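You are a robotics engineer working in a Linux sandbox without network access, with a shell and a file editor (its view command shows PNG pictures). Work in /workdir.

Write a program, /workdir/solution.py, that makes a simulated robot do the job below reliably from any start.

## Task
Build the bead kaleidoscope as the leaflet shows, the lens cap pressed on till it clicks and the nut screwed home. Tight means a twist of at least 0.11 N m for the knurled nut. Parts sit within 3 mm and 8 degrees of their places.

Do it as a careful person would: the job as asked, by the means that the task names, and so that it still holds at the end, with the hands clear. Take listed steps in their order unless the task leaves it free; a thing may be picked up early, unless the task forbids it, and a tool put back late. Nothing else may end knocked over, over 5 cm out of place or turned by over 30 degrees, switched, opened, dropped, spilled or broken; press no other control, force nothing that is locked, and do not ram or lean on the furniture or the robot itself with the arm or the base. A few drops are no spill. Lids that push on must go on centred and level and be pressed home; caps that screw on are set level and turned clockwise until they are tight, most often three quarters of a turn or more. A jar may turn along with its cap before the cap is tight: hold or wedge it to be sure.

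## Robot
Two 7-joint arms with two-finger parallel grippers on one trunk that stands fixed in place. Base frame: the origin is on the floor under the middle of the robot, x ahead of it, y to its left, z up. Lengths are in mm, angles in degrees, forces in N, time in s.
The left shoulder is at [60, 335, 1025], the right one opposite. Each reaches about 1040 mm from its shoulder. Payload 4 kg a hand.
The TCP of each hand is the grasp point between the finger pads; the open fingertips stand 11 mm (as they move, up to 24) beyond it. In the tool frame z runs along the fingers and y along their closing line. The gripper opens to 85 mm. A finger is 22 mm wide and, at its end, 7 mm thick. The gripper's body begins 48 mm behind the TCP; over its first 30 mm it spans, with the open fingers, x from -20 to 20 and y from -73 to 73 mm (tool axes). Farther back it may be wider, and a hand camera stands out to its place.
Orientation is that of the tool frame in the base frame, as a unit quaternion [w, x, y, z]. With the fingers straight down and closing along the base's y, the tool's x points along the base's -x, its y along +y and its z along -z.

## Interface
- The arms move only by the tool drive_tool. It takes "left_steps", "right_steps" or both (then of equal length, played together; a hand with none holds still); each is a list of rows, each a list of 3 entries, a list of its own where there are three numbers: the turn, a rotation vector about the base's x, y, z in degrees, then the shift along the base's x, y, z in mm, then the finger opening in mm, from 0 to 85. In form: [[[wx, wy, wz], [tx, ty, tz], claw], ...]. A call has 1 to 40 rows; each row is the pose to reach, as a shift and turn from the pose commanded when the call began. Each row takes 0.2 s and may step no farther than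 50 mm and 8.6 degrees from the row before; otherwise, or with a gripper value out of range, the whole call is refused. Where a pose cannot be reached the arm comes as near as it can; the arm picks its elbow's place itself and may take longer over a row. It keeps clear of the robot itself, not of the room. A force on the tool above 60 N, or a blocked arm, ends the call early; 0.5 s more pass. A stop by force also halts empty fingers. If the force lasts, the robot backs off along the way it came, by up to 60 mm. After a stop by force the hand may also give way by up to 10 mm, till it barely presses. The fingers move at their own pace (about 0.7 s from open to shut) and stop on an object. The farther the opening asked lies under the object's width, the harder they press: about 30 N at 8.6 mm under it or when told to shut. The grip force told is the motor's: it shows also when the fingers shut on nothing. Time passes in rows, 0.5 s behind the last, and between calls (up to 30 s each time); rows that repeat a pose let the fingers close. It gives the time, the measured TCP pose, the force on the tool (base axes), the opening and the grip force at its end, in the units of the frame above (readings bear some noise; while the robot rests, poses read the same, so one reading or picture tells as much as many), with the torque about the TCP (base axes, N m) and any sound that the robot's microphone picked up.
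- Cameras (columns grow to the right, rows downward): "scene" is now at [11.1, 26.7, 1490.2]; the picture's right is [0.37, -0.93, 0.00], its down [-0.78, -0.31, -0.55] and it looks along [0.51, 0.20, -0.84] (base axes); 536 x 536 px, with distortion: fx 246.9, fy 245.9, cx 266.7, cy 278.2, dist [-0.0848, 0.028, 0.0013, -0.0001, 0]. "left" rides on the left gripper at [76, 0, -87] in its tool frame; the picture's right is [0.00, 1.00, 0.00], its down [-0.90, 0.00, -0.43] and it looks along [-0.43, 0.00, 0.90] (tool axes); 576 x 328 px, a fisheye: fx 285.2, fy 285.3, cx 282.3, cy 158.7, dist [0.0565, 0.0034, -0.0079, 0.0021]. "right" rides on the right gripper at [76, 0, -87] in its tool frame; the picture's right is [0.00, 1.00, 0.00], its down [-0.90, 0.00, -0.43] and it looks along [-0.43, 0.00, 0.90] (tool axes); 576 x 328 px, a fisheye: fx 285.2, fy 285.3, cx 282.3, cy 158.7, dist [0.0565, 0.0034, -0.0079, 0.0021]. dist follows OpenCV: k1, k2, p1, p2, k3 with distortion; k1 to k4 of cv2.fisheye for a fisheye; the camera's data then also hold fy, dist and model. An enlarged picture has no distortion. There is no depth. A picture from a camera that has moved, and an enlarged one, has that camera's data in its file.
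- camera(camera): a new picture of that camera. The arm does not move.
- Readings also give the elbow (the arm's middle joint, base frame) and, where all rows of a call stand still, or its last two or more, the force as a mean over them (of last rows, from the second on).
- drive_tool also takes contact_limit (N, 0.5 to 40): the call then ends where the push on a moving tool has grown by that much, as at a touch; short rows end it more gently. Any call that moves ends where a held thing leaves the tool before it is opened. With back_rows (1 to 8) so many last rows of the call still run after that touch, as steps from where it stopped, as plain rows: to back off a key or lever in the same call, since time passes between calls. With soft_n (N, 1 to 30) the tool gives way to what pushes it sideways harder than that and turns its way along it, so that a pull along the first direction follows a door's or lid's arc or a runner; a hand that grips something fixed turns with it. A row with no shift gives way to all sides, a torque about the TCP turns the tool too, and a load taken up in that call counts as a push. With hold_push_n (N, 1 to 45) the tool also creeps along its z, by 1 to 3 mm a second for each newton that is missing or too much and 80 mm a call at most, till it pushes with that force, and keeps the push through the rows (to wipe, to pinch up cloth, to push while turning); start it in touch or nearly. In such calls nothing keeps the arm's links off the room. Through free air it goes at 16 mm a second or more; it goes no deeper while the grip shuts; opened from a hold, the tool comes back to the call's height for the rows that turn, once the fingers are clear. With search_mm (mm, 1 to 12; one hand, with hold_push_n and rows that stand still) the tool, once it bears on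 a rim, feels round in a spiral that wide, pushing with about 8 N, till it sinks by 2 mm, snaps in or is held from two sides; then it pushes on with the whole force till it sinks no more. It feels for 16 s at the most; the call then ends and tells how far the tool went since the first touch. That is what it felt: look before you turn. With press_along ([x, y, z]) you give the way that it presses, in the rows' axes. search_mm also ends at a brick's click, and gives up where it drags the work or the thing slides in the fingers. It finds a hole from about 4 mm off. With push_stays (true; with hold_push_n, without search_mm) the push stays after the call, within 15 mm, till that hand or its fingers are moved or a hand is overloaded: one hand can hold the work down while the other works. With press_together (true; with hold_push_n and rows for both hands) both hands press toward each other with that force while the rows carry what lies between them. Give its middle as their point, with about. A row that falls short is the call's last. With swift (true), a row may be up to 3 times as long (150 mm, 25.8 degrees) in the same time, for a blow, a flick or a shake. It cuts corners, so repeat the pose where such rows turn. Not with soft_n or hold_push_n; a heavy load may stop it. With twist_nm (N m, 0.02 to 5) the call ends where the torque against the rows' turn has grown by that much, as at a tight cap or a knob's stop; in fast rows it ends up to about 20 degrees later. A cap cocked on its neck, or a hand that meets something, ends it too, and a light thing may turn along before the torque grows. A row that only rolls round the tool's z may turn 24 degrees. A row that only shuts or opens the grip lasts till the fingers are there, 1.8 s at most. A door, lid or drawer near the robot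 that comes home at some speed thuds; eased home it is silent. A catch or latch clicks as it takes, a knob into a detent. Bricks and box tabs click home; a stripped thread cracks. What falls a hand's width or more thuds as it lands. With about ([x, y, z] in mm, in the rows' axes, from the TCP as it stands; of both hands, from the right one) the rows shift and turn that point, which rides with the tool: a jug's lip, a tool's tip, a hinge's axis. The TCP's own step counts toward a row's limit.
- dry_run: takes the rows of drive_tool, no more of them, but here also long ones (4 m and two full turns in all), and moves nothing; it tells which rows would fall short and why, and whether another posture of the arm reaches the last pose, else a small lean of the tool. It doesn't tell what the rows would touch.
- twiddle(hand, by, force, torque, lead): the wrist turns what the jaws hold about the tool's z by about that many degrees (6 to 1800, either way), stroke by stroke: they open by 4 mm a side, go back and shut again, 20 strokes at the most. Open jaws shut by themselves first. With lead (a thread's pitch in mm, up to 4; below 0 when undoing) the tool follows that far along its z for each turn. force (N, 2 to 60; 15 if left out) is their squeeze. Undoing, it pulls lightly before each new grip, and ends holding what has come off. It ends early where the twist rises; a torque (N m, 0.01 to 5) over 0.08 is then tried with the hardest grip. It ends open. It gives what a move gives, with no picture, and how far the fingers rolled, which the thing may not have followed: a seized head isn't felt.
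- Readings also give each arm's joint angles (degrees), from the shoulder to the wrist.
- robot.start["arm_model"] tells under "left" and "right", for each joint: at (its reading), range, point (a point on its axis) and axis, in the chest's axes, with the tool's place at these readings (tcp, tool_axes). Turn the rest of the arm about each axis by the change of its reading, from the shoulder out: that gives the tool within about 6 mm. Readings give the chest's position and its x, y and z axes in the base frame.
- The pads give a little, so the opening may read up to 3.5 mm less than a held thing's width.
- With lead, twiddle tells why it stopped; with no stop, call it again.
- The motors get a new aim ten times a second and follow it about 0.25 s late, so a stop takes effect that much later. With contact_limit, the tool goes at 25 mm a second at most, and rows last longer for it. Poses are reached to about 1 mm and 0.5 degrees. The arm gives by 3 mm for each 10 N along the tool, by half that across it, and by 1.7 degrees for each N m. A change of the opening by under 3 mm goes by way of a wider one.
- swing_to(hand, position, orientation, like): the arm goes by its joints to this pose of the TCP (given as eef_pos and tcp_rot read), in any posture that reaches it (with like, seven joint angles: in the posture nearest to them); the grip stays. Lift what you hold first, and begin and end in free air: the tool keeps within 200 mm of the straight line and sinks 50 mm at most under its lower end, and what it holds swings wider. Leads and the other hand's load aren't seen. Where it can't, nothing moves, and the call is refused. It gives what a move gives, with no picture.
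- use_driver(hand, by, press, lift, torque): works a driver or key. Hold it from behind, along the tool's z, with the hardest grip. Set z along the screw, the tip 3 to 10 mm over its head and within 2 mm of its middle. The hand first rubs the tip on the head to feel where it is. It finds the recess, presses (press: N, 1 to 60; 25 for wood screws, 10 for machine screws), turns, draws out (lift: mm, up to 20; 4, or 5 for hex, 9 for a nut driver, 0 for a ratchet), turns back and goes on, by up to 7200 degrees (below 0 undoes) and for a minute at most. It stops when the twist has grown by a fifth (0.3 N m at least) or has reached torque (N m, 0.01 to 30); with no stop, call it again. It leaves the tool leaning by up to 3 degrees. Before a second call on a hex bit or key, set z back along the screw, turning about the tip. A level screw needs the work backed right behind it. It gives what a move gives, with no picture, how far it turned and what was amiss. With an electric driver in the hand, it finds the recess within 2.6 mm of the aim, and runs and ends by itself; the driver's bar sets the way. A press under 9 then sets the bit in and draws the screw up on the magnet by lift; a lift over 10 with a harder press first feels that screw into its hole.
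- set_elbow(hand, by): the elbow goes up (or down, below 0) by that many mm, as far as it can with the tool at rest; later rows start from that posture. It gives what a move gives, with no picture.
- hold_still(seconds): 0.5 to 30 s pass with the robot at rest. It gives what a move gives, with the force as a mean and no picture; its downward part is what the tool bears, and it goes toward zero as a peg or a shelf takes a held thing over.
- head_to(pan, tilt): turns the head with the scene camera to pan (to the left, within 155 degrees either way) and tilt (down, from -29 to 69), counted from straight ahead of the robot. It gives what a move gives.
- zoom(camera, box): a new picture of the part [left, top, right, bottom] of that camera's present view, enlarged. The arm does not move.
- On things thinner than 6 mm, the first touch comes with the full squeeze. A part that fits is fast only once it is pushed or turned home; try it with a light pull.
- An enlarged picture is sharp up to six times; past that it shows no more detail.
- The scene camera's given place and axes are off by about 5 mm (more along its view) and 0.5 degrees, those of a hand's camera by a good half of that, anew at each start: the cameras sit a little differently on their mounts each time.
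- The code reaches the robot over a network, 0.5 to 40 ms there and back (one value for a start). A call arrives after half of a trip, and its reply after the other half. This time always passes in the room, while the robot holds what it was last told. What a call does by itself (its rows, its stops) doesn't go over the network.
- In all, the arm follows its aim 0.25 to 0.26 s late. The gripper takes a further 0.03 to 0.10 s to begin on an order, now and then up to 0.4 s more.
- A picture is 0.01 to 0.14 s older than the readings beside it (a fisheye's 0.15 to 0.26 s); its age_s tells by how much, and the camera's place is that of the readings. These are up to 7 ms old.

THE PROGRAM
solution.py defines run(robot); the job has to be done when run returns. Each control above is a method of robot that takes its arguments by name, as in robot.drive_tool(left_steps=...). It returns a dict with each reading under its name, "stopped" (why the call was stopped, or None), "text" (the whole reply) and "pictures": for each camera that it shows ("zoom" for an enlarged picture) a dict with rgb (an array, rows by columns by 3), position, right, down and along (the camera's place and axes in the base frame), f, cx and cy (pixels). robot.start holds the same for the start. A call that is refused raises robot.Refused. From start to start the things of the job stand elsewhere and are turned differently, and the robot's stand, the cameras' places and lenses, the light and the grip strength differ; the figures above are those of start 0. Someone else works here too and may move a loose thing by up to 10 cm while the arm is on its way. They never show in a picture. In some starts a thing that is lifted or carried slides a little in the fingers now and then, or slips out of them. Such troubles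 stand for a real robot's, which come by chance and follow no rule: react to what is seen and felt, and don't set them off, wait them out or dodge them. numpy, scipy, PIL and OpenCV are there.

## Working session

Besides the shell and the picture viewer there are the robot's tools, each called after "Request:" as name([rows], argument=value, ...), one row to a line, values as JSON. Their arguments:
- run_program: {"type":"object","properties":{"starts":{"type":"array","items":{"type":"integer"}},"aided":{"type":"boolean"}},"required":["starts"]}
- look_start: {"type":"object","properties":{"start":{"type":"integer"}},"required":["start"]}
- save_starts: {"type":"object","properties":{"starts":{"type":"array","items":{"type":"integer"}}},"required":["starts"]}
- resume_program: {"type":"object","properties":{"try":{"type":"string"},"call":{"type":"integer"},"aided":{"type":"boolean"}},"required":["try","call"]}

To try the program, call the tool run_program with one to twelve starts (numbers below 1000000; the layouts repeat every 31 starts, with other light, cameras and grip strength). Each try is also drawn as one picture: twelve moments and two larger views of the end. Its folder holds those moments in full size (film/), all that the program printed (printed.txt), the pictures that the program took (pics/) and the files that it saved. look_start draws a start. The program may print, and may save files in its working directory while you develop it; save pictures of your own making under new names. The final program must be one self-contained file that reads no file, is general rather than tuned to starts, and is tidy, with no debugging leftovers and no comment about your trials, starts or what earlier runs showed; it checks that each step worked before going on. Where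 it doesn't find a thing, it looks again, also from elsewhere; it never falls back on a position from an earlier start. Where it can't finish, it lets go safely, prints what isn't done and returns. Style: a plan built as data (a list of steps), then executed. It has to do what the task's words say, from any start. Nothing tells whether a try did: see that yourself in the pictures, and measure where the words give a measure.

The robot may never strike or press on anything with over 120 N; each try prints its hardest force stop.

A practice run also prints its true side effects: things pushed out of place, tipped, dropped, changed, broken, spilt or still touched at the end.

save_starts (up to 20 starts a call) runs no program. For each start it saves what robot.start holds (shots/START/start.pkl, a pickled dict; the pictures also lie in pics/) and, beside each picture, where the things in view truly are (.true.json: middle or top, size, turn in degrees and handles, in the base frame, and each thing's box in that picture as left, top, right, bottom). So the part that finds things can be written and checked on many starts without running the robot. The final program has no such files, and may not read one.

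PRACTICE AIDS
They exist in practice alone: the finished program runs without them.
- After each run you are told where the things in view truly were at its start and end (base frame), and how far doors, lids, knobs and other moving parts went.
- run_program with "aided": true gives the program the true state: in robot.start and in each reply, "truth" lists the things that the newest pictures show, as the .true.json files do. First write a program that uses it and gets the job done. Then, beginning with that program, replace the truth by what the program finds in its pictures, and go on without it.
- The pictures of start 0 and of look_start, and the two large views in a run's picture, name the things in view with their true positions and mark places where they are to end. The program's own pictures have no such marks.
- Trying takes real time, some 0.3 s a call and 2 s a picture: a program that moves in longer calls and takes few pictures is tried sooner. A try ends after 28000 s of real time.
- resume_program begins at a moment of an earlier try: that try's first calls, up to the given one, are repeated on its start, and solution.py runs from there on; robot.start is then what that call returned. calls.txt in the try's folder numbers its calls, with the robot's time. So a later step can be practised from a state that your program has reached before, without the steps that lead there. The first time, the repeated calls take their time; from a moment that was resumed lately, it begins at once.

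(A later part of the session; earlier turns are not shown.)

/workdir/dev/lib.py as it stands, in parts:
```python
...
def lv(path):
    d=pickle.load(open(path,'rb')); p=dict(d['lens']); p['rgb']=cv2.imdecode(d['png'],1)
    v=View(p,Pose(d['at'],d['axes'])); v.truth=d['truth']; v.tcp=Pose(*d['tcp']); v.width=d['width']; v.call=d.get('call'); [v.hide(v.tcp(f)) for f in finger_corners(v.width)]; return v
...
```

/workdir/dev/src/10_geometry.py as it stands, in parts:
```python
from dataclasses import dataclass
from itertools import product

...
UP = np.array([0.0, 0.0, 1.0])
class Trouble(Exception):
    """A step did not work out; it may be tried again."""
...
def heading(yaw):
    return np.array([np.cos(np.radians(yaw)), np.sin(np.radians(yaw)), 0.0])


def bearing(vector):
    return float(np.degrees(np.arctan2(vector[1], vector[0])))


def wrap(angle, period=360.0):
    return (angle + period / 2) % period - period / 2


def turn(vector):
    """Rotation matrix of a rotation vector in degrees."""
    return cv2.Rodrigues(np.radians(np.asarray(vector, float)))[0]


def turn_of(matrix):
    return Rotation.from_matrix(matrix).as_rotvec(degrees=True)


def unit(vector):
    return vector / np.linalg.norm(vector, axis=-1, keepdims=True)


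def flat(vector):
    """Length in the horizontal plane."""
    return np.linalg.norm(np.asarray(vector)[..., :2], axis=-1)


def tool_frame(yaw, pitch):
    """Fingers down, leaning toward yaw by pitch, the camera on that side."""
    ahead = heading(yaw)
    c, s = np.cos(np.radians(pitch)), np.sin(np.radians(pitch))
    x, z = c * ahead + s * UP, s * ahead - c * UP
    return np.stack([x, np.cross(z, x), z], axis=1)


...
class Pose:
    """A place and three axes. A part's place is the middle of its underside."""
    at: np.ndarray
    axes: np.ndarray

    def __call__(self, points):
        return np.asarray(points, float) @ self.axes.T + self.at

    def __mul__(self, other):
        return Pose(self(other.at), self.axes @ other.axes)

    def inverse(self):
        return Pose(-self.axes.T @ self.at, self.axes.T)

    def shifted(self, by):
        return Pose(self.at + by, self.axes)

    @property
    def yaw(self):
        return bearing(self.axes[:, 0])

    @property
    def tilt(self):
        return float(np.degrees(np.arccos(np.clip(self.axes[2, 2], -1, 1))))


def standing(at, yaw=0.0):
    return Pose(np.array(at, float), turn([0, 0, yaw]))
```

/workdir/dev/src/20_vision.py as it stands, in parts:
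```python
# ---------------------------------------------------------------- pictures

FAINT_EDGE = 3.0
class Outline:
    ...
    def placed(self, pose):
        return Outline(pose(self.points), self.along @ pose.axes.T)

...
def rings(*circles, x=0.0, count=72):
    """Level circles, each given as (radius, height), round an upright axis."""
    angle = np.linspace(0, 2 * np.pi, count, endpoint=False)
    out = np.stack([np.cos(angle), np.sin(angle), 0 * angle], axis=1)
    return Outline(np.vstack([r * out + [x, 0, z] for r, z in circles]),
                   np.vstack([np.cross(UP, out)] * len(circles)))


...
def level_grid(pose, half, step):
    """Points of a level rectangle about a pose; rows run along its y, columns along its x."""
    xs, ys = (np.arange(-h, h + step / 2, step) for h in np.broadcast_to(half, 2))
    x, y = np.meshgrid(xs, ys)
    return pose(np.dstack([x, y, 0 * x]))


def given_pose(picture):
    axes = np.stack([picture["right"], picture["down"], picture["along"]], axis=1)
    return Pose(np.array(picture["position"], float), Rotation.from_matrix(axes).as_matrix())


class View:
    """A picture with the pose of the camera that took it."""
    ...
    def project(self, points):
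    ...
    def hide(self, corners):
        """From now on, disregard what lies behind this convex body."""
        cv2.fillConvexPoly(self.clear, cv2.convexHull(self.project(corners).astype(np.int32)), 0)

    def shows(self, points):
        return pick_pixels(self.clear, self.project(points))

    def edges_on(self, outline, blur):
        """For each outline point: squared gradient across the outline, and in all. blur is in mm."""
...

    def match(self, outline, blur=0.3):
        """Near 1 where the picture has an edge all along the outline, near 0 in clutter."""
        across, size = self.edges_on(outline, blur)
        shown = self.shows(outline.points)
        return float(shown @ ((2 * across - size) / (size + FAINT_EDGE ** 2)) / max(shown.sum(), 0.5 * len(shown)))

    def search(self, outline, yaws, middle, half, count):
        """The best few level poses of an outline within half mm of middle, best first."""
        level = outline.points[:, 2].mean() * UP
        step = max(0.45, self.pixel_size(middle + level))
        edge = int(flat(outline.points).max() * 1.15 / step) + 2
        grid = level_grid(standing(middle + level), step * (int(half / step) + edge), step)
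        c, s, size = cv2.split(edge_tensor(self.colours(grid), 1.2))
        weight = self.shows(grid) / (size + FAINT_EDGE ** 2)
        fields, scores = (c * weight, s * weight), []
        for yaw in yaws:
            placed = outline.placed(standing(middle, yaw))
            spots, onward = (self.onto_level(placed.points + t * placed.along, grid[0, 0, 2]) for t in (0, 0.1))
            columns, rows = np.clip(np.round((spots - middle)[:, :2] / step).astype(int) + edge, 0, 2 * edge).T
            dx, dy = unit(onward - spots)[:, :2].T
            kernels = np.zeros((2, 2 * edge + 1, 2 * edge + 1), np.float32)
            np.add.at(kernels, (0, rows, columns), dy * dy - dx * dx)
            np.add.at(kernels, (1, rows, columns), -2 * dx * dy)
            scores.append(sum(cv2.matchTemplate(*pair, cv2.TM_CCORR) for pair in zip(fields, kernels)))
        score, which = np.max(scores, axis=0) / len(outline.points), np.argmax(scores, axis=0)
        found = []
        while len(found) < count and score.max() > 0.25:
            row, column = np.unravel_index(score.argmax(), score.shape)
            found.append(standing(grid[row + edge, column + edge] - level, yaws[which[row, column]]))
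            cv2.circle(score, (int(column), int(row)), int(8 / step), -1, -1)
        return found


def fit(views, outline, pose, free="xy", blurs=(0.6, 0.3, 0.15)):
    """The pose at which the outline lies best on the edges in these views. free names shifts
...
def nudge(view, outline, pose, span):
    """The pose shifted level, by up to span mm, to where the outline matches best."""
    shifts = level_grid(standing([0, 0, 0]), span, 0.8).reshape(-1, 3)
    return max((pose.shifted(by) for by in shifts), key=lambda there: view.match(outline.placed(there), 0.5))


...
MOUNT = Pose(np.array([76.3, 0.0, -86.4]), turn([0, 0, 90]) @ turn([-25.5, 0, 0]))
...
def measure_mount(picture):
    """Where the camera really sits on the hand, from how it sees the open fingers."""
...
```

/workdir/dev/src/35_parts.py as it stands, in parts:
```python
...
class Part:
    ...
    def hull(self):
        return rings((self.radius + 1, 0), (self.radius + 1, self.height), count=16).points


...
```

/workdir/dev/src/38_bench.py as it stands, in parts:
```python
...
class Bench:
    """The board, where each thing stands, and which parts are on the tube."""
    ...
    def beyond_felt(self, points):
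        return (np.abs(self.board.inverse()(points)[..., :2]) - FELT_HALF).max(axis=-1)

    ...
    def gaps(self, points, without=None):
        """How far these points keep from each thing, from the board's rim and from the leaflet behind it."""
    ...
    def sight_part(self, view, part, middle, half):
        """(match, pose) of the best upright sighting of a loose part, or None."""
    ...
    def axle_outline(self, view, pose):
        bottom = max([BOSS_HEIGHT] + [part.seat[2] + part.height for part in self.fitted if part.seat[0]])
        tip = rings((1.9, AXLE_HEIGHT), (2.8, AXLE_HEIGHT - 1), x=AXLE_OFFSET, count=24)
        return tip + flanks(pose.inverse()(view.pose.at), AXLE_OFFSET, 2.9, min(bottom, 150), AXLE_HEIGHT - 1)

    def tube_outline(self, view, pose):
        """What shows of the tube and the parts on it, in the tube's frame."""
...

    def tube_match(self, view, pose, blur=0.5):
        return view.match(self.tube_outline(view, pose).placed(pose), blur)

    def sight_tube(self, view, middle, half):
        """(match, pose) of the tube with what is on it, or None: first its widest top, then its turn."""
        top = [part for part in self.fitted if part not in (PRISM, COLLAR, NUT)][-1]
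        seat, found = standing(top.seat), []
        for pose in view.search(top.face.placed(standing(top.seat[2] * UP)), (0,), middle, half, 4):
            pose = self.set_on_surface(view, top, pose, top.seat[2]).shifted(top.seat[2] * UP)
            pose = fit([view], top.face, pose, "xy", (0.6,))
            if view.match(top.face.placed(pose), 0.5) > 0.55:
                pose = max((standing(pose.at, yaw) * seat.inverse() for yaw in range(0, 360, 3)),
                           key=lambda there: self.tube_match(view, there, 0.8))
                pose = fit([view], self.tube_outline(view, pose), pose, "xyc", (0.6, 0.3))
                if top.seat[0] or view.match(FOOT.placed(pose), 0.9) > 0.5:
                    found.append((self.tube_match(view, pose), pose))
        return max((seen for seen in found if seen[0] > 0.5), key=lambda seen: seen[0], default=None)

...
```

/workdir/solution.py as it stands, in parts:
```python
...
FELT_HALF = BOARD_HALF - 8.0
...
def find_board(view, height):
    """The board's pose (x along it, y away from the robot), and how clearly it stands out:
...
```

View /workdir/pics/m.png

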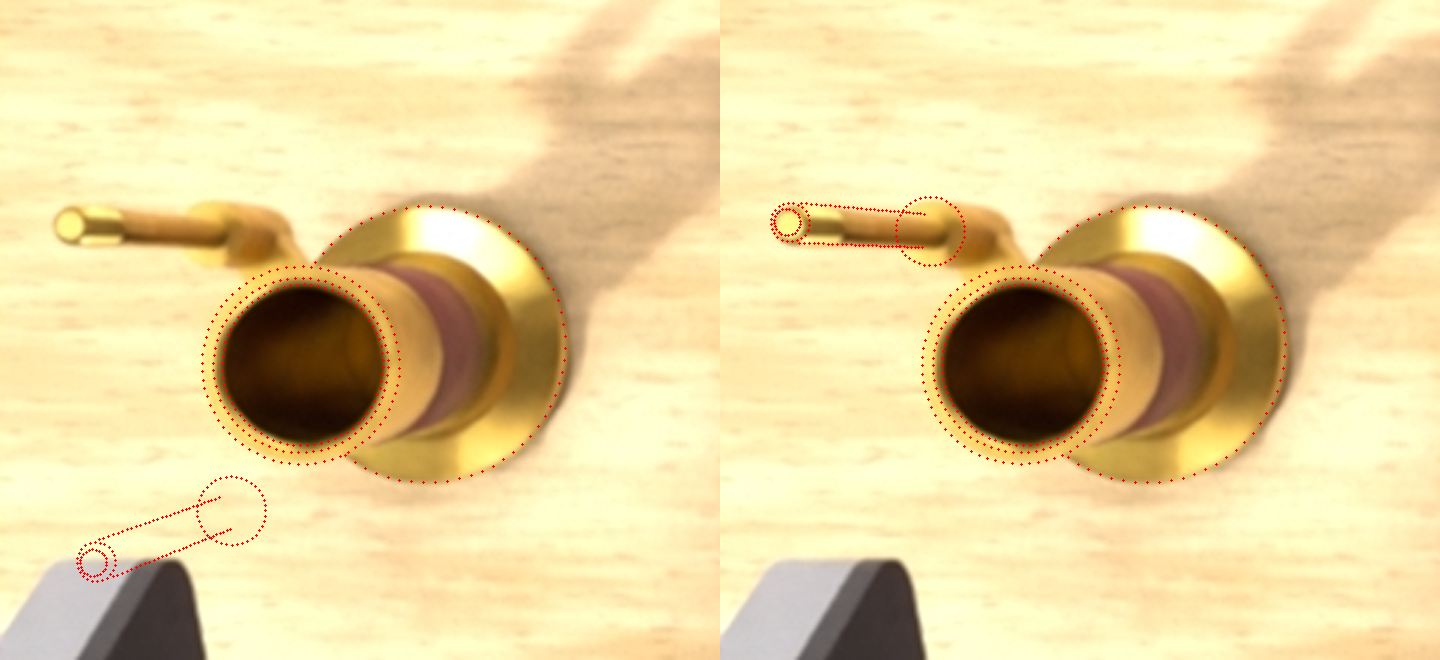

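```bash
cd /workdir/dev; python3 - <<'E'
s=open('src/20_vision.py').read()
old=s[s.index('    def match(self'):s.index('    def search(self')]
s=s.replace(old,'''    def evidence(self, outline, blur):
        """Each point of the outline that lies on an edge counts up to 1; clutter cancels out."""
        across, size = self.edges_on(outline, blur)
        return float(self.shows(outline.points) @ ((2 * across - size) / (size + FAINT_EDGE ** 2)))

    def match(self, outline, blur=0.3):
        """The share of the outline, as far as it shows, that the picture bears out."""
        return self.evidence(outline, blur) / max(self.shows(outline.points).sum(), len(outline.points) / 2)

''')
open('src/20_vision.py','w').write(s)
s=open('src/38_bench.py').read()
s=s.replace('''    def tube_match(self, view, pose, blur=0.5):
        return view.match(self.tube_outline(view, pose).placed(pose), blur)
''','''    def tube_match(self, view, pose):
        return view.match(self.tube_outline(view, pose).placed(pose), 0.5)
''').replace("key=lambda there: self.tube_match(view, there, 0.8))","key=lambda there: view.evidence(self.tube_outline(view, there).placed(there), 0.8))")
open('src/38_bench.py','w').write(s)
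E
cat > src/40_hand.py <<'E'
# ---------------------------------------------------------------- the arms

WRIST_BEHIND_TCP = 309.0
WRIST_NEAREST, WRIST_FARTHEST = 275.0, 712.0


def fingertip(opening):
    """How far the fingertips stand beyond the TCP."""
    return float(np.interp(opening, [0, 14, 28, 40, 56, 70, 85], [23.8, 24.2, 23.7, 22.4, 19.5, 15.8, 10.8]))


def finger_corners(opening):
    corners = np.array([[x, opening / 2 + y, z] for x in (-12.5, 12.5) for y, z in
                        ((-1.5, -40), (-1.5, fingertip(opening) + 1.5), (9, fingertip(opening) + 1.5), (24, -40))])
    return corners, corners * [1, -1, 1]


@lru_cache(None)
def hand_bulk(opening):
    """Points that fill the fingers, the gripper, its camera and the wrist, in the tool frame."""
    y, tip = opening / 2, fingertip(opening)
    boxes = [((-11, 11), (y, y + 7.5), (tip - 19, tip), 4), ((-11, 11), (y, y + 15), (tip - 38, tip - 19), 7),
             ((-17, 17), (y, y + 32), (tip - 60, tip - 38), 9), ((-20, 20), (0, 70), (-95, -48), 10),
             ((-38, 38), (0, 43), (-142, -80), 14), ((-46, 46), (0, 46), (-310, -142), 23),
             ((55, 95), (0, 18), (-110, -72), 10), ((40, 85), (0, 47), (-190, -140), 16)]
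    half = np.vstack([list(product(*(np.linspace(a, b, int((b - a) / step) + 2) for a, b in sides)))
                      for *sides, step in boxes])
    return np.vstack([half, half * [1, -1, 1]])


def between(start, goal, shares):
    twist = turn_of(goal.axes @ start.axes.T)
    return [Pose(start.at + share * (goal.at - start.at), turn(share * twist) @ start.axes) for share in shares]


class Hand:
    """One arm and its gripper. aim is the pose last commanded, pose the one last measured."""

    def __init__(self, robot, side):
        self.robot, self.side, self.sounds = robot, side, ""
        self.shoulder = np.add(robot.start["chest position"], robot.start["arm_model"][side]["point"][1])
        self.read(robot.start)
        self.aim, self.opening = self.pose, min(self.width, 85.0)

    def read(self, reply):
        def value(name):
            return np.array(reply[f"{self.side}_{name}"], float)
        self.pose = Pose(value("eef_pos"), Rotation.from_quat(np.roll(value("tcp_rot"), -1)).as_matrix())
        self.force, self.torque = value("contact_force"), value("wrist_torque")
        self.width, self.joints = float(value("gripper_width")), value("joint angles")
        self.stopped = reply["stopped"]
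        self.sounds += str(reply.get("heard", ""))

    def azimuth(self, point):
        return bearing(point - self.shoulder)

    def wrist_distance(self, pose):
        return float(np.linalg.norm(pose([0, 0, -WRIST_BEHIND_TCP]) - self.shoulder))

    def reaches(self, *poses):
        return all(WRIST_NEAREST <= self.wrist_distance(pose) <= WRIST_FARTHEST for pose in poses)

    def within_reach(self, pose):
        """The pose, moved level toward or away from the shoulder as far as it takes."""
        outward = heading(self.azimuth(pose([0, 0, -WRIST_BEHIND_TCP])))
        options = (pose.shifted(way * by * outward) for by in range(0, 600, 4) for way in (1, -1))
        return next((option for option in options if self.reaches(option)), pose)

    def drive(self, poses, **options):
        """One call through these poses. True if it ran to its end."""
        rows = [[turn_of(pose.axes @ self.aim.axes.T).tolist(), (pose.at - self.aim.at).tolist(), float(self.opening)]
                for pose in poses]
        self.read(self.robot.drive_tool(**{f"{self.side}_steps": rows}, **options))
        off = max(np.linalg.norm(self.pose.at - poses[-1].at), 2 * angle_between(self.pose, poses[-1]))
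        arrived = not self.stopped and off < 8
        self.aim = poses[-1] if arrived else self.pose
        return arrived

    def move(self, goal, step=45.0, **options):
        """A straight move that starts and ends softly, at most step mm a row. True if it arrived."""
        count = int(np.pi / 2 * max(np.linalg.norm(goal.at - self.aim.at) / step, angle_between(self.aim, goal) / 8)) + 1
        poses = between(self.aim, goal, (1 - np.cos(np.arange(1, count + 1) * np.pi / count)) / 2) + [goal]
        return all(self.drive(poses[first:first + 40], **options) for first in range(0, len(poses), 40))

    def go(self, goal, **options):
        if not self.move(goal, **options):
            raise Trouble(f"the {self.side} hand did not get through ({self.stopped or 'out of reach'})")

    def feel(self, by, step, limit=3.0):
        """A slow, even move that ends at a touch. True if it touched."""
        count = min(40, int(np.linalg.norm(by) / step) + 1)
        poses = between(self.aim, self.aim.shifted(by), np.arange(1, count + 1) / count)
        return not self.drive(poses, contact_limit=limit)

    def roll(self, angle, pivot, step, lead=0.0, **options):
        """Turn clockwise about an upright axis, sinking by lead mm a turn. Returns the angle turned."""
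        start, before = self.aim, self.pose
        angles = np.linspace(0, angle, int(abs(angle) / step) + 2)[1:]
        poses = [start.turned(-a, pivot).shifted(-lead * a / 360 * UP) for a in angles]
        if self.drive(poses, **options):
            return angle
        return np.sign(angle) * ((np.sign(angle) * (tool_yaw(before) - tool_yaw(self.pose)) + 5) % 360 - 5)

    def set_fingers(self, opening):
        self.opening = float(np.clip(opening, 0, 85))
        self.drive([self.aim] * 2)

    def swing(self, goal, like):
        """Go by the joints, into the posture nearest to like."""
        quaternion = np.roll(Rotation.from_matrix(goal.axes).as_quat(), 1)
        self.read(self.robot.swing_to(hand=self.side, position=goal.at.tolist(),
                                      orientation=quaternion.tolist(), like=[float(a) for a in like]))
        self.aim = self.pose
        self.go(goal)


class Eye:
    """The camera on a hand."""

    def __init__(self, hand):
        self.hand, self.lens = hand, hand.robot.start["pictures"][hand.side]
        self.mount = measure_mount(self.lens)
        self.offset = (given_pose(self.lens) * MOUNT.inverse()).at - hand.pose.at

    def zoom(self, points, margin=6):
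        """An enlarged picture that holds these points."""
        pixels = View(self.lens, self.hand.pose * self.mount).project(points).reshape(-1, 2)
        size = np.array(self.lens["rgb"].shape[1::-1])
        half = np.clip(np.ptp(pixels, axis=0).max() / 2 + margin, 48, size.min() / 2)
        middle = np.clip((pixels.min(axis=0) + pixels.max(axis=0)) / 2, half, size - half)
        box = [int(edge) for edge in (*(middle - half), *(middle + half))]
        picture = self.hand.robot.zoom(camera=self.hand.side, box=box)["pictures"]["zoom"]
        view = View(picture, (given_pose(picture) * MOUNT.inverse() * self.mount).shifted(-self.offset))
        for finger in finger_corners(self.hand.width):
            view.hide(self.hand.pose(finger))
        return view


E
python3 - <<'E'
s=open('src/10_geometry.py').read()
s=s.replace("from itertools import product","from functools import lru_cache\nfrom itertools import product")
s=s.replace('''    @property
    def yaw(self):''','''    def turned(self, angle, pivot):
        """Turned anticlockwise about the upright axis through pivot."""
        axes = turn([0, 0, angle])
        return Pose(pivot + axes @ (self.at - pivot), axes @ self.axes)

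    @property
    def yaw(self):''')
s=s.rstrip()+'''


def tool_yaw(tool):
    return bearing(tool.axes[:, 1]) + 90


def angle_between(one, other):
    return float(np.linalg.norm(turn_of(one.axes @ other.axes.T)))


'''
open('src/10_geometry.py','w').write(s)
E
cat > src/50_grasps.py <<'E'
# ---------------------------------------------------------------- choosing grasps and places

CLEAR_HEIGHT = AXLE_HEIGHT + 22      # over the felt: whatever travels keeps above this
YAW_PLAY = 125.0                     # how far the wrist is turned from straight ahead, at most


@dataclass
class Grasp:
    grip: Grip
    yaw: float
    opening: float

    def tool(self, part, pose):
        """The tool's pose for this grasp on a part standing at pose."""
        yaw, middle = self.yaw, pose.at
        if part is PRISM:            # one finger on a face, the other on the edge opposite
            yaw += wrap(pose.yaw + 90 - yaw, 60)
            middle = middle + 3.3 * heading(max((pose.yaw + corner for corner in (0, 120, 240)),
                                                key=lambda edge: abs(heading(edge) @ heading(yaw + 90))))
        axes = tool_frame(yaw, self.grip.pitch)
        lowest_corner = middle + self.grip.low * UP - max(2, 11 - self.grip.pitch / 4) * heading(yaw)
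        return Pose(lowest_corner - axes @ [-11, 0, fingertip(part.width)], axes)


def crowding(gaps):
    """The cost of passing so close to things; infinite if too close."""
    return np.inf if gaps.min() < 1 else 0.25 * np.sum(np.maximum(7 - gaps, 0) ** 2)


def choose_grasp(bench, hand, part):
    """The grasp that keeps best clear of everything and that the arm reaches with ease."""
    pose = bench.places[part]
    ahead, options = hand.azimuth(pose.at), []
    yaws = pose.yaw + 90 + np.arange(0, 360, 60 if part is PRISM else 10)
    for grip, yaw, play in product(part.grips, yaws, (16, 8)):
        twist = abs(wrap(yaw - ahead))
        cost = grip.cost + twist / 40 + (play < 16)
        if part is TUBE:
            cost += abs(wrap(yaw - pose.yaw)) / 30
        if twist <= YAW_PLAY - grip.pitch:
            options.append((cost, Grasp(grip, yaw, part.width + play)))
    best, choice = np.inf, None
    for cost, grasp in sorted(options, key=lambda option: option[0]):
        tool = grasp.tool(part, pose)
        if cost < best and hand.reaches(tool, tool.shifted(CLEAR_HEIGHT * UP * (part is not TUBE))):
            cost += crowding(bench.gaps(tool(hand_bulk(grasp.opening))))
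            if cost < best:
                best, choice = cost, grasp
    if choice is None:
        raise Trouble(f"there is no room to take hold of the {part.name}")
    return choice


def spot_cost(bench, hand, part, at):
    """How badly a place suits a part: it should be at easy reach and leave room round the others."""
    cost = (max(abs(flat(at - hand.shoulder) - 555) - 25, 0) / 30) ** 2
    cost += max(bench.board.inverse()(at)[1] - 30, 0) / 20
    for other, pose in bench.places.items():
        if other is not part:
            room = flat(at - pose.at) - part.radius - other.radius
            wanted = 15 if other is RING else 75 if TUBE in (part, other) else 35
            cost += np.inf if room < 10 else (max(wanted - room, 0) / 18) ** 2
    return cost if bench.beyond_felt(at) < -part.radius - 8 else np.inf


def free_spots(bench, hand, part, start):
    """Places on the felt for a part that comes from start, best first."""
    spots = level_grid(bench.board, FELT_HALF, 12).reshape(-1, 3)
    costs = np.array([spot_cost(bench, hand, part, at) + flat(at - start) / 150 for at in spots])
    return [spots[index] for index in np.argsort(costs) if np.isfinite(costs[index])]


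E
cat > src/60_builder.py <<'E'
# ---------------------------------------------------------------- the work

BUILDER_POSTURE = [0, 10, 0, 100, 0, 45, 0]
HOLDER_POSTURE = [45, 65, 0, 90, 0, -40, 0]
HOLDER_PITCH = 68.0
SURVEYS = [[(-230, 0), (-75, -10), (80, -10), (215, 0)],          # places to look at, in the board's frame
           [(260, -100), (100, -120), (-60, -120), (-220, -120), (-370, -60)],
           [(-370, 90), (-170, 90), (0, 90), (170, 90), (350, 50)]]
NUT_LEAD, NUT_TWIST = 1.0, 0.16


@dataclass
class Load:
    """A part in the fingers, and its pose in the tool frame."""
    part: Part
    pose: Pose
    grasp: Grasp


class Builder:
    """The left hand builds and looks; the right hand holds the tube against the nut's twist."""

    def __init__(self, robot):
        self.robot = robot
        self.hand, self.holder = Hand(robot, "left"), Hand(robot, "right")
        self.eye = Eye(self.hand)
        self.bench, self.load, self.holder_rest = None, None, None
        self.clicked, self.twist = False, 0.0

    # ------------------------------------------------ getting about

    def lowest_point(self, tool):
        points = [tool(hand_bulk(round(self.hand.width)))]
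        if self.load:
            points.append((tool * self.load.pose)(self.load.part.hull()))
        return np.vstack(points)[:, 2].min()

    def raised(self, tool):
        """The pose lifted, if need be, till hand and load pass over everything."""
        lack = self.bench.board.at[2] + CLEAR_HEIGHT - self.lowest_point(tool)
        return self.hand.within_reach(tool.shifted(max(lack, 0) * UP))

    def travel(self, goal):
        """Up, then across to a pose that is high enough, turning the wrist by way of straight ahead."""
        hand = self.hand
        top = self.raised(hand.aim)
        if top.at[2] > hand.aim.at[2] + 12:
            hand.go(top)
        twists = [wrap(tool_yaw(pose) - hand.azimuth(pose.at)) for pose in (hand.aim, goal)]
        if abs(twists[1] - twists[0]) > 120:
            hand.go(hand.within_reach(hand.aim.turned(-twists[0], hand.aim.at)))
        hand.go(goal)

    def over(self, point, height, behind):
        """The tool's pose with its camera looking straight down from above and behind a point."""
        ahead = self.hand.azimuth(point)
        yaw = ahead + np.clip(wrap(self.bench.board.yaw + 90 - ahead), -35, 35)
        axes = tool_frame(yaw, 25.5)
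        return self.hand.within_reach(Pose(point + height * UP - behind * heading(yaw) - axes @ MOUNT.at, axes))

    # ------------------------------------------------ looking

    def overlook(self, point, half=175):
        """A picture from high above of the desk round a point."""
        if not self.load:
            self.hand.opening = 85.0
        self.travel(self.raised(self.over(point, 420, 60)))
        view = self.eye.zoom(point + half * np.array([heading(tool_yaw(self.hand.aim) + a) for a in range(0, 360, 90)]), 0)
        if self.load:
            view.hide((self.hand.pose * self.load.pose)(self.load.part.hull()))
        return view

    def note(self, views):
        return self.bench.note(views, self.load and self.load.part)

    def find(self, part):
        """Look where the part was last seen, then everywhere else."""
        bench = self.bench
        for _ in range(3):
            if part in bench.places and part in self.note([self.overlook(bench.places[part].at, 140)]):
                return
            bench.places.pop(part, None)
            if not any(part in self.note([self.overlook(bench.board([*spot, 0]))])
                       for survey in SURVEYS for spot in survey):
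                break
        raise Trouble(f"the {part.name} is nowhere to be seen")

    def look_closely(self, part):
        """The part's exact pose, from just above it."""
        guess = self.bench.places[part]
        view = self.eye.zoom(guess(part.hull()), 22)
        seen = self.bench.sight_tube(view, guess.at, 10) if part is TUBE else self.bench.sight_part(view, part, guess.at, 10)
        if not seen:
            self.bench.dismissed.append((part, guess.at))
            raise Trouble(f"the {part.name} is not where it was seen")
        pose = seen[1] if part is TUBE else fit([view], part.outline, seen[1], "xyc" if part is PRISM else "xy")
        self.bench.places[part] = pose
        return pose

    # ------------------------------------------------ taking and putting down

    def take(self, part):
        hand = self.hand
        self.find(part)
        grasp = choose_grasp(self.bench, hand, part)
        tool = grasp.tool(part, self.bench.places[part])
        standoff = (part.height - grasp.grip.low + 14) * UP
        hand.opening = grasp.opening
        self.travel(self.raised(tool))
        hand.go(hand.within_reach(tool.shifted(standoff)), contact_limit=6)
        pose = self.look_closely(part)
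        tool = grasp.tool(part, pose)
        hand.go(tool.shifted(standoff - 6 * UP))
        if hand.feel(tool.at - hand.aim.at, 3, 4):
            if hand.pose.at[2] > tool.at[2] + 3:
                raise Trouble(f"the fingers met something on their way down to the {part.name}")
            hand.move(hand.aim.shifted(UP))
        hand.set_fingers(part.width - 10)
        if abs(hand.width - part.width) > 3:
            raise Trouble(f"the fingers did not close on the {part.name}")
        in_tool = hand.pose.inverse() * pose
        in_tool.at[1] = (tool.inverse() * pose).at[1]
        self.load = Load(part, in_tool, grasp)
        del self.bench.places[part]
        hand.go(hand.aim.shifted(10 * UP), step=6)
        self.check_load()

    def check_load(self):
        if abs(self.hand.width - self.load.part.width) > 4:
            raise Trouble(f"the {self.load.part.name} slipped from the fingers")

    def release(self):
        self.hand.set_fingers(self.hand.width + 12)
        self.load = None

    def low_route(self, goal):
        """Poses that carry the load to goal as low as is safe, or None."""
        hand, load = self.hand, self.load
        if crowding(self.bench.gaps(goal(hand_bulk(load.grasp.opening)))) > 8 or not hand.reaches(goal):
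            return None
        bulk = np.vstack([hand_bulk(round(hand.width))[::3], load.pose(load.part.hull())])
        base = max(goal.at[2], hand.aim.at[2] - 10)
        for lift in (12, 30, 95, CLEAR_HEIGHT):
            ends = [Pose(np.append(pose.at[:2], base + lift), pose.axes) for pose in (hand.aim, goal)]
            way = between(*ends, np.linspace(0, 1, 14))
            if hand.reaches(*way) and all(self.bench.gaps(pose(bulk)).min() > 5 for pose in way):
                return ends
        return None

    def put_down(self):
        """Stand the load on a free place; the tube with its axle away from both arms."""
        hand, load = self.hand, self.load
        start = hand.aim * load.pose
        for spot in free_spots(self.bench, hand, load.part, start.at)[:150:3]:
            ahead = hand.azimuth(spot)
            yaw = tool_yaw(hand.aim) + self.axle_yaw(spot) - start.yaw if load.part is TUBE else ahead
            play = YAW_PLAY - load.grasp.grip.pitch
            twist = np.clip(wrap(yaw - ahead), -play, play)
            goal = hand.aim.turned(ahead + twist - tool_yaw(hand.aim), start.at).shifted(spot - start.at)
            route = self.low_route(goal)
            if route:
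                break
        else:
            raise Trouble(f"there is no free place for the {load.part.name}")
        hand.go(route[0], step=25)
        hand.go(route[1], step=25)
        hand.go(goal.shifted(10 * UP), step=25, contact_limit=None)
        hand.feel(-14 * UP, 1.2)
        self.bench.places[load.part] = standing(spot, (hand.pose * load.pose).yaw)
        self.release()

    def axle_yaw(self, at):
        return (self.hand.azimuth(at) + self.holder.azimuth(at)) / 2

    # ------------------------------------------------ putting a part on the tube

    def hover_pose(self):
        """The load above the axle's height, drawn back so that the camera sees past it to its seat."""
        hand, load, tube = self.hand, self.load, self.bench.places[TUBE]
        ahead = hand.azimuth(tube.at)
        yaw = ahead + np.clip(wrap(tube.yaw - ahead), -90, 90)
        back = max(load.part.radius, 12) + (10 if load.part.seat[0] else 23) + max(load.grasp.grip.pitch - 25, 0) / 3
        axes = turn([0, 0, yaw - tool_yaw(hand.aim)]) @ hand.aim.axes
        underside = tube([load.part.seat[0], 0, AXLE_HEIGHT + 14]) - back * heading(yaw)
        return Pose(underside - axes @ load.pose.at, axes)

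    def measure_load(self, view):
        load = self.load
        guess = self.hand.pose * load.pose
        sight = unit(guess([0, 0, load.part.height]) - view.pose.at)
        free = "xyzc" if load.part is PRISM else "xyz"
        poses = [fit([view], load.part.outline, nudge(view, load.part.outline, guess.shifted(slid * sight), 4), free)
                 for slid in (0, 4)]
        pose = max(poses, key=lambda there: view.match(load.part.outline.placed(there), 0.2))
        if view.match(load.part.outline.placed(pose), 0.2) < 0.4:
            raise Trouble(f"the {load.part.name} lies askew in the fingers")
        load.pose = self.hand.pose.inverse() * pose
        view.hide(pose(load.part.hull()))

    def measure_seat(self, view):
        """The foot of the axis that the load goes onto; None if the tube is not where it was."""
        bench, guess = self.bench, self.bench.places[TUBE]
        outline = bench.tube_outline(view, guess)
        tube = fit([view], outline, nudge(view, outline, guess, 4), "xyc")
        if bench.tube_match(view, tube) < 0.4 or abs(wrap(tube.yaw - guess.yaw)) > 15:
            return None
        bench.places[TUBE] = tube
        seat = self.load.part.seat[0]
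        finer = fit([view], bench.axle_outline(view, tube) if seat else TUBE.outline, tube, "xy", (0.3, 0.15))
        return (finer if flat(finer.at - tube.at) < 1.2 else tube)([seat, 0, 0])

    def line_up(self):
        """Measure load and seat in one picture. Returns the foot of the seat's axis."""
        for _ in range(3):
            self.travel(self.hover_pose())
            self.check_load()
            part, tube = self.load.part, self.bench.places[TUBE]
            load = (self.hand.pose * self.load.pose)(rings((min(part.radius, 20) + 4, part.height)).points)
            seat = rings((14, AXLE_HEIGHT), (14, BOSS_HEIGHT), x=AXLE_OFFSET) if part.seat[0] else rings((24, MOUTH_HEIGHT))
            view = self.eye.zoom(np.vstack([load, tube(seat.points)]))
            self.measure_load(view)
            foot = self.measure_seat(view)
            if foot is not None:
                return foot
            self.find(TUBE)
        raise Trouble("the tube cannot be made out from close by")

    def load_height(self, foot):
        return (self.hand.pose * self.load.pose).at[2] - foot[2]

    def lower(self, foot, entrance, deep_enough):
        """Bring the load over its seat and down till it rests. True if it got that deep."""
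        hand = self.hand
        above = hand.pose.shifted(foot - (hand.pose * self.load.pose).at)
        hand.go(above.shifted((AXLE_HEIGHT + 10) * UP), step=20)
        if not hand.move(above.shifted((entrance + 6) * UP), contact_limit=4):
            return False
        for _ in range(3):
            touched = hand.feel((self.load.part.seat[2] - 4 - self.load_height(foot)) * UP, 1.6)
            self.check_load()
            if not touched or self.load_height(foot) < deep_enough:
                return touched
        return False

    def mount(self, entrance, deep_enough):
        for _ in range(3):
            foot = self.line_up()
            if self.lower(foot, entrance, deep_enough):
                return foot
        raise Trouble(f"the {self.load.part.name} does not go into place")

    # ------------------------------------------------ the steps

    def survey(self, _):
        board = find_board(View(self.robot.start["pictures"]["scene"]))
        for pan in (0, 45, -45):
            if board is None:
                self.robot.head_to(pan=pan, tilt=50)
                board = find_board(View(self.robot.camera(camera="scene")["pictures"]["scene"]))
        if board is None:
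            raise Trouble("the bead board is nowhere to be seen")
        self.bench = bench = Bench(board)
        side = self.holder.azimuth(board.at) - 25
        self.holder_rest = Pose(self.holder.shoulder + 620 * heading(side), tool_frame(side, HOLDER_PITCH))
        self.holder.swing(self.holder_rest, HOLDER_POSTURE)
        self.hand.swing(self.over(board([*SURVEYS[0][0], 0]), 420, 60), BUILDER_POSTURE)
        views = [self.overlook(board([*spot, 0])) for spot in SURVEYS[0]]
        bench.board = fit(views, FELT_EDGE, board, "xyzc", (8, 4, 2, 1, 0.5))
        self.note(views)
        for part in (TUBE, *LOOSE_PARTS):
            if part not in bench.places:
                self.find(part)

    def stand_tube(self, part):
        if not self.tube_stands_well(part):
            self.take(part)
            self.put_down()

    def slide_on(self, part):
        self.take(part)
        entrance = AXLE_HEIGHT if part.seat[0] else MOUTH_HEIGHT
        self.mount(entrance, entrance - 15)
        self.release()

    def press_on(self, part):
        hand = self.hand
        self.take(part)
        hand.sounds = ""
        foot = self.mount(MOUTH_HEIGHT, MOUTH_HEIGHT - 3)
        hand.feel(-12 * UP, 0.6, 20)
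        self.clicked = "snap" in hand.sounds or "click" in hand.sounds
        if not self.clicked and self.load_height(foot) > part.seat[2] + 2:
            raise Trouble("the lens cap does not click home")
        hand.move(hand.pose.shifted(0.5 * UP))
        self.release()

    def screw_on(self, part):
        self.take(part)
        if self.load.grasp.grip.pitch:
            self.put_down()
            self.take(part)
        self.line_up()
        self.hold_tube()
        foot = self.mount(AXLE_HEIGHT, AXLE_HEIGHT - 2)
        self.run_down(foot)
        self.tighten()
        self.release()
        self.let_go_of_tube()

    def hold_tube(self):
        holder, tube = self.holder, self.bench.places[TUBE]
        axes = tool_frame(holder.azimuth(tube.at), HOLDER_PITCH)
        grip = Pose(tube([0, 0, 48]) - 8 * axes[:, 2], axes)
        holder.opening = 62.0
        holder.go(holder.within_reach(grip.shifted(-150 * axes[:, 2] + 60 * UP)))
        holder.go(grip.shifted(-70 * axes[:, 2]))
        holder.go(grip, contact_limit=5)
        holder.set_fingers(TUBE.width - 14)
        if abs(holder.width - TUBE.width) > 4:
            raise Trouble("the right hand did not get hold of the tube")

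    def let_go_of_tube(self):
        holder = self.holder
        if np.linalg.norm(holder.pose.at - self.holder_rest.at) > 20:
            holder.set_fingers(62)
            holder.move(holder.aim.shifted(-70 * holder.aim.axes[:, 2]), step=20)
            holder.move(holder.within_reach(holder.aim.shifted(-80 * holder.aim.axes[:, 2] + 60 * UP)))
            holder.move(self.holder_rest)

    def run_down(self, foot):
        """Spin the nut down the thread, stroke by stroke, till it meets the wheel."""
        hand = self.hand
        stroke = wrap(tool_yaw(hand.aim) - hand.azimuth(foot)) + 140
        turned = hand.roll(stroke, (hand.aim * self.load.pose).at, 8, NUT_LEAD, twist_nm=0.08)
        while not hand.stopped:
            if turned > 10 * 360:
                raise Trouble("the nut turns without getting tight")
            hand.set_fingers(NUT.width + 14)
            hand.roll(-290, hand.aim.at, 23)
            hand.set_fingers(NUT.width - 10)
            self.check_load()
            turned += hand.roll(290, hand.aim.at, 23, NUT_LEAD, twist_nm=0.08)

    def tighten(self):
        hand = self.hand
        for _ in range(12):
            hand.roll(2.5, hand.aim.at, 1.5)
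            twists = []
            for _ in range(3):
                hand.drive([hand.aim])
                twists.append(hand.torque[2])
            self.twist = float(np.mean(twists))
            if self.twist > NUT_TWIST:
                return
        raise Trouble("the nut does not get tight")

    def clear_hands(self, _):
        self.let_go_of_tube()
        self.travel(self.over(self.bench.places[TUBE].at, 420, 150))

    # ------------------------------------------------ the checks

    def all_found(self, _):
        return self.bench is not None and all(part in self.bench.places for part in (TUBE, *LOOSE_PARTS))

    def tube_stands_well(self, _):
        tube = self.bench.places.get(TUBE)
        if tube is None or abs(wrap(tube.yaw - self.axle_yaw(tube.at))) > 35:
            return False
        best = free_spots(self.bench, self.hand, TUBE, tube.at)[0]
        return spot_cost(self.bench, self.hand, TUBE, tube.at) < spot_cost(self.bench, self.hand, TUBE, best) + 3

    def is_seated(self, part):
        """Look at the tube from above: is the part on it, at its height?"""
        bench = self.bench
        if TUBE not in bench.places:
            self.find(TUBE)
        guess = bench.places[TUBE]
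        self.travel(self.raised(self.hand.aim))
        self.hand.opening = 85.0
        self.travel(self.raised(self.over(guess([AXLE_OFFSET / 2, 0, 0]), 320, 10)))
        view = self.eye.zoom(guess(np.vstack([FOOT.points, rings((38, 135), x=AXLE_OFFSET).points])), 10)
        bench.fitted.append(part)
        seen = bench.sight_tube(view, guess.at, 45)
        if seen and self.shows_at_seat(view, part, seen[1]):
            bench.places[TUBE] = seen[1]
            bench.places.pop(part, None)
            return True
        bench.fitted.pop()
        return False

    def shows_at_seat(self, view, part, tube):
        seat = tube * standing(part.seat)
        for pose in view.search(part.face, part.yaws, seat.at, 2.5, 1):
            pose = fit([view], part.outline, pose, "xyzc" if part is PRISM else "xyz")
            print("   seat", part.name, tube.inverse()(pose.at) - part.seat, view.match(part.face.placed(pose), 0.5))
            return (view.match(part.face.placed(pose), 0.5) > 0.6 and flat(pose.at - seat.at) < 3
                    and abs(pose.at[2] - seat.at[2]) < (12 if part is PRISM else 5))
        return False

    def is_tight(self, part):
        return self.twist > NUT_TWIST and self.is_seated(part)

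    def hands_are_clear(self, _):
        return all(flat(hand.pose.at - self.bench.places[TUBE].at) > 100 for hand in (self.hand, self.holder))

    def recover(self):
        """After a mishap: both hands let go safely and draw back."""
        if self.bench is None:
            return
        if self.holder_rest:
            self.let_go_of_tube()
        if self.load and abs(self.hand.width - self.load.part.width) < 4:
            self.travel(self.raised(self.hand.aim))
            self.put_down()
        self.release()
        self.travel(self.raised(self.hand.aim))


# ---------------------------------------------------------------- the plan

@dataclass
class Step:
    title: str
    do: object
    check: object
    part: Part = None
    tries: int = 5


PLAN = [
    Step("find the board and the parts", Builder.survey, Builder.all_found, tries=2),
    Step("stand the tube within easy reach", Builder.stand_tube, Builder.tube_stands_well, TUBE),
    Step("slide the mirror prism into the tube", Builder.slide_on, Builder.is_seated, PRISM),
    Step("press the lens cap on till it clicks", Builder.press_on, Builder.is_seated, CAP),
    Step("put the spacer collar on the axle", Builder.slide_on, Builder.is_seated, COLLAR),
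    Step("put the blue wheel on the axle", Builder.slide_on, Builder.is_seated, BLUE_WHEEL),
    Step("put the red wheel on the axle", Builder.slide_on, Builder.is_seated, RED_WHEEL),
    Step("screw the knurled nut home", Builder.screw_on, Builder.is_tight, NUT),
    Step("take both hands away", Builder.clear_hands, Builder.hands_are_clear),
]


def carry_out(builder, step):
    """Try a step till its check holds. True if it does."""
    mishaps = (Trouble, builder.robot.Refused)
    for _ in range(step.tries):
        try:
            try:
                step.do(builder, step.part)
            except mishaps as mishap:
                print(f"{step.title}: {mishap}")
                builder.recover()
            if step.check(builder, step.part):
                return True
        except mishaps as mishap:
            print(f"{step.title}: {mishap}")
    return False


def run(robot):
    builder = Builder(robot)
    for number, step in enumerate(PLAN):
        if not carry_out(builder, step):
            print("Not done:", "; ".join(left.title for left in PLAN[number:]))
            return
        print("Done:", step.title)
E
sed -i 's/, step=25, contact_limit=None)/, step=25)/' src/60_builder.py
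cat > spy.py <<'E'


# ======== dev only
import pickle, time, sys, builtins
np.set_printoptions(precision=1, suppress=True, linewidth=200)
TRUTH = {}
NAMES = {TUBE: 'kaleidoscope tube', PRISM: 'mirror prism', CAP: 'lens cap', COLLAR: 'spacer collar', BLUE_WHEEL: 'blue bead wheel', RED_WHEEL: 'red bead wheel', NUT: 'knurled nut'}
_log = open('trace.txt', 'w'); _t0 = time.time(); SPY = []
def log(*a):
    builtins.print('%3d %5.0f %4.0f' % (SPY[0].n, SPY[0].t, time.time() - _t0), *a, file=_log, flush=True)
def print(*a):
    log('##', *a)
    if not str(a[0]).startswith((' ', 'Done')): builtins.print(SPY[0].n, *[str(x)[:230] for x in a])
def tru(part):
    t = TRUTH.get(NAMES.get(part))
    if not t: return None
    at = np.array([*t['centre'][:2], t['foot_top_z'][0]], float)
    if part is PRISM: at -= 3.3 * heading(t['yaw'])
    if part is TUBE: at -= 1.85 * heading(t['yaw'])
    return at, t['yaw'], t['tilt']
class Spy:
    def __init__(s, r):
        s.r = r; s.start = r.start; s.Refused = r.Refused; s.n = 0; s.t = 0; s.take(r.start); SPY.append(s)
    def take(s, r):
        for t in r.get('truth', []): TRUTH[t['name']] = dict(t, seen=s.n)
        s.t = r.get('t', s.t)
    def __getattr__(s, name):
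        def f(**kw):
            r = getattr(s.r, name)(**kw); s.n += 1; s.take(r)
            if name != 'zoom':
                h = 'right' if 'right_steps' in kw or kw.get('hand') == 'right' else 'left'
                log('      .', h[0], len(kw.get(h + '_steps', [])), *[(k[:5], v) for k, v in kw.items() if k in ('contact_limit', 'twist_nm')], r[h + '_eef_pos'], 'F', r[h + '_contact_force'], 'Tz', r[h + '_wrist_torque'][2],
                    'w', r[h + '_gripper_width'], 'j', np.round(r[h + '_joint angles']).astype(int), (r['stopped'] or '')[:110], r.get('heard', ''))
            return r
        return f
_zoom = Eye.zoom
_count = [0]
def zoom(self, *a, **k):
    v = _zoom(self, *a, **k)
    lens = {k: x for k, x in v.lens.items() if k != 'rgb'}
    B = BUILDER[0]; st = None
    if B.bench: st = dict(board=(B.bench.board.at, B.bench.board.axes), fitted=[p.name for p in B.bench.fitted], places={p.name: (x.at, x.axes) for p, x in B.bench.places.items()},
                          load=B.load and (B.load.part.name, B.load.pose.at, B.load.pose.axes))
    pickle.dump(dict(lens=lens, png=cv2.imencode('.png', v.lens['rgb'])[1], at=v.pose.at, axes=v.pose.axes, tcp=(self.hand.pose.at, self.hand.pose.axes),
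                     width=self.hand.width, truth=dict(TRUTH), call=self.hand.robot.n, state=st, by=sys._getframe(1).f_code.co_name), open('view%03d.pkl' % _count[0], 'wb'))
    log('view', _count[0], sys._getframe(1).f_code.co_name)
    _count[0] += 1
    return v
Eye.zoom = zoom
def after(cls, name, say):
    f = getattr(cls, name)
    def g(self, *a, **k):
        before = self.load and self.load.pose.at.copy() if cls is Builder else None
        r = f(self, *a, **k); say(self, a, r, before); return r
    setattr(cls, name, g)
def err(part, pose):
    t = tru(part)
    return (pose.at, round(pose.yaw)) + ((('err', pose.at - t[0], round(wrap(pose.yaw - t[1], 120 if part is PRISM else 360)) if part in (TUBE, PRISM) else '', 'tilt', t[2]),) if t else ())
after(Builder, 'note', lambda s, a, r, b: log('noted', *[(p.name[:6], s.bench.places[p].at.round().astype(int)) for p in r]))
after(Builder, 'look_closely', lambda s, a, r, b: log('close', a[0].name, *err(a[0], r)))
after(Builder, 'take', lambda s, a, r, b: log('TOOK', a[0].name, s.load.grasp, s.load.pose.at))
after(Builder, 'measure_load', lambda s, a, r, b: log('load', s.load.pose.at, 'moved', s.load.pose.at - b, *err(s.load.part, s.hand.pose * s.load.pose)))
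after(Builder, 'measure_seat', lambda s, a, r, b: log('seat', r, 'match %.2f' % s.bench.tube_match(a[0], s.bench.places[TUBE]), *err(TUBE, s.bench.places[TUBE])))
after(Builder, 'lower', lambda s, a, r, b: log('lowered', r, 'height %.1f' % s.load_height(a[0]), tru(s.load.part), tru(TUBE)))
after(Builder, 'is_seated', lambda s, a, r, b: log('SEATED', a[0].name, r, *err(TUBE, s.bench.places[TUBE]), tru(a[0])))
after(Builder, 'tighten', lambda s, a, r, b: log('twist', s.twist))
for st in PLAN:
    st.do, st.check = getattr(Builder, st.do.__name__), getattr(Builder, st.check.__name__)
BUILDER = []
_init = Builder.__init__
def init(self, robot): BUILDER.append(self); _init(self, robot)
Builder.__init__ = init
_run = run
def run(robot):
    _run(Spy(robot)); builtins.print('twist %.2f click %s wall %.0f' % (BUILDER[0].twist, BUILDER[0].clicked, time.time() - _t0))
E
cat > mk.sh <<'E'
#!/bin/bash
cd /workdir/dev; if [ "$1" = final ]; then cat src/*.py > ../solution.py; else cat src/*.py spy.py $1 > ../solution.py; fi; python3 -m py_compile ../solution.py; python3 -m pyflakes ../solution.py 2>/dev/null | grep -v redefinition; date
E
chmod +x mk.sh; ./mk.sh
cat > p1.py <<'E'
from lib import *
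class H(Hand):
    def __init__(s,sh): s.shoulder=np.array(sh,float)
L,R=H([60,335,1025]),H([60,-335,1025])
for d in sorted(glob.glob('data/sv*')):
    vs=[lv(f) for f in sorted(glob.glob(d+'/view*.pkl'))]
    B=Bench(fit(vs,FELT_EDGE,Pose(*pickle.load(open(d+'/board.pkl','rb'))),'xyzc',(8,4,2,1,.5))); B.note(vs); t0=time.time(); o=[]
    for P in (TUBE,PRISM,CAP,COLLAR,BLUE_WHEEL,RED_WHEEL,NUT):
        if P not in B.places: continue
        try:
            g=choose_grasp(B,L,P); o.append('%s p%d l%d y%d o%d g%.0f'%(P.name.split()[-1][:3],g.grip.pitch,g.grip.low,wrap(g.yaw-L.azimuth(B.places[P].at)),g.opening-P.width,B.gaps(g.tool(P,B.places[P])(hand_bulk(g.opening)),P).min()))
        except Trouble as e: o.append('!!'+P.name)
        if P is TUBE:
            s=free_spots(B,L,P,B.places[P].at)[0]; o.append('tyaw %d spot %s c%.1f'%(wrap(B.places[P].yaw-L.azimuth(B.places[P].at)),s[:2].round(),spot_cost(B,L,P,s))); B.places[P]=standing(s,(L.azimuth(s)+R.azimuth(s))/2)
        else: B.fitted.append(P); del B.places[P]
    print(d[7:],*o,round(time.time()-t0,1),sep=' | ')
E
python3 p1.py
```

```text
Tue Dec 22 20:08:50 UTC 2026
10 | tub p60 l55 y-10 o16 g24 | tyaw 159 spot [605. 294.] c0.0 | pri p25 l60 y3 o15 g47 | cap p25 l2 y-41 o16 g7 | col p35 l6 y42 o16 g5 | whe p25 l8 y-1 o16 g22 | whe p25 l8 y-4 o16 g13 | nut p10 l2 y-3 o16 g25 | 1.0
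11 | tub p15 l84 y-53 o16 g36 | tyaw -53 spot [584. 500.] c2.1 | pri p25 l60 y-20 o15 g58 | cap p25 l2 y0 o16 g21 | col p25 l2 y4 o16 g15 | whe p25 l8 y-3 o16 g13 | whe p25 l8 y-2 o16 g35 | nut p25 l2 y-24 o16 g5 | 1.0
12 | tub p15 l84 y96 o16 g71 | tyaw 96 spot [597. 266.] c0.1 | pri p25 l60 y9 o15 g45 | cap p25 l2 y-4 o16 g15 | col p25 l2 y3 o16 g18 | whe p25 l8 y-1 o16 g32 | whe p25 l8 y-3 o16 g13 | nut p0 l2 y3 o16 g8 | 0.5
13 | tub p15 l84 y51 o16 g74 | tyaw 51 spot [553. 516.] c3.6 | pri p25 l60 y-16 o15 g15 | cap p25 l2 y42 o16 g8 | col p25 l2 y5 o16 g8 | whe p25 l8 y-4 o16 g34 | whe p25 l8 y0 o16 g28 | nut p0 l2 y-99 o16 g8 | 0.4
14 | tub p60 l55 y0 o16 g43 | tyaw 159 spot [635. 242.] c0.0 | pri p25 l60 y43 o15 g58 | cap p25 l2 y1 o16 g7 | col p25 l2 y7 o16 g7 | whe p25 l8 y-1 o16 g32 | whe p25 l8 y-3 o16 g9 | nut p0 l2 y27 o16 g8 | 0.7
15 | tub p15 l84 y32 o16 g32 | tyaw 32 spot [651. 280.] c2.8 | pri p25 l60 y25 o15 g48 | cap p25 l2 y-12 o16 g8 | col p25 l2 y47 o16 g6 | whe p25 l8 y-2 o16 g14 | whe p25 l8 y31 o16 g8 | nut p0 l2 y47 o16 g8 | 0.5
17 | tub p15 l84 y50 o16 g69 | tyaw 50 spot [591. 391.] c1.6 | pri p35 l60 y-1 o15 g55 | cap p25 l2 y1 o16 g16 | col p25 l2 y-50 o16 g7 | whe p25 l8 y-3 o16 g23 | whe p25 l8 y-3 o16 g21 | nut p25 l2 y4 o16 g43 | 0.5
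19 | tub p15 l84 y24 o16 g57 | tyaw 24 spot [574. 490.] c1.6 | pri p25 l60 y28 o15 g46 | cap p25 l2 y-3 o16 g25 | col p25 l2 y45 o16 g7 | whe p25 l8 y-3 o16 g21 | whe p25 l8 y1 o16 g48 | nut p0 l2 y3 o16 g32 | 0.4
3 | tub p15 l84 y103 o16 g8 | tyaw 143 spot [585. 266.] c0.2 | pri p25 l60 y11 o15 g9 | cap p25 l2 y18 o16 g6 | col p25 l2 y-3 o16 g9 | whe p25 l8 y0 o16 g32 | whe p25 l8 y-1 o16 g16 | nut p0 l2 y-1 o16 g19 | 0.4
5 | tub p15 l84 y105 o16 g44 | tyaw 115 spot [634. 364.] c0.0 | pri p25 l60 y-16 o15 g21 | cap p25 l2 y40 o16 g8 | col p25 l6 y33 o16 g6 | whe p25 l8 y-1 o16 g28 | whe p25 l8 y2 o16 g9 | nut p0 l2 y-24 o16 g6 | 0.6
6 | tub p4 l84 y-115 o16 g61 | tyaw -155 spot [590. 288.] c0.0 | pri p25 l60 y23 o15 g47 | cap p25 l2 y18 o16 g7 | col p25 l2 y-34 o16 g8 | whe p25 l8 y-3 o16 g32 | whe p25 l8 y-1 o16 g29 | nut p0 l2 y35 o16 g13 | 0.5
7 | tub p15 l84 y94 o16 g41 | tyaw 94 spot [593. 507.] c4.7 | pri p25 l60 y-1 o15 g49 | cap p25 l2 y-3 o16 g25 | col p25 l2 y0 o16 g6 | whe p25 l8 y-1 o16 g23 | whe p25 l8 y-3 o16 g26 | nut p0 l2 y-3 o16 g22 | 0.4
9 | tub p15 l84 y-16 o16 g69 | tyaw -16 spot [582. 407.] c0.6 | pri p25 l60 y26 o15 g58 | cap p25 l2 y49 o16 g7 | col p25 l2 y53 o16 g7 | whe p25 l8 y-3 o16 g31 | whe p25 l8 y-4 o16 g24 | !!knurled nut | 1.0
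```

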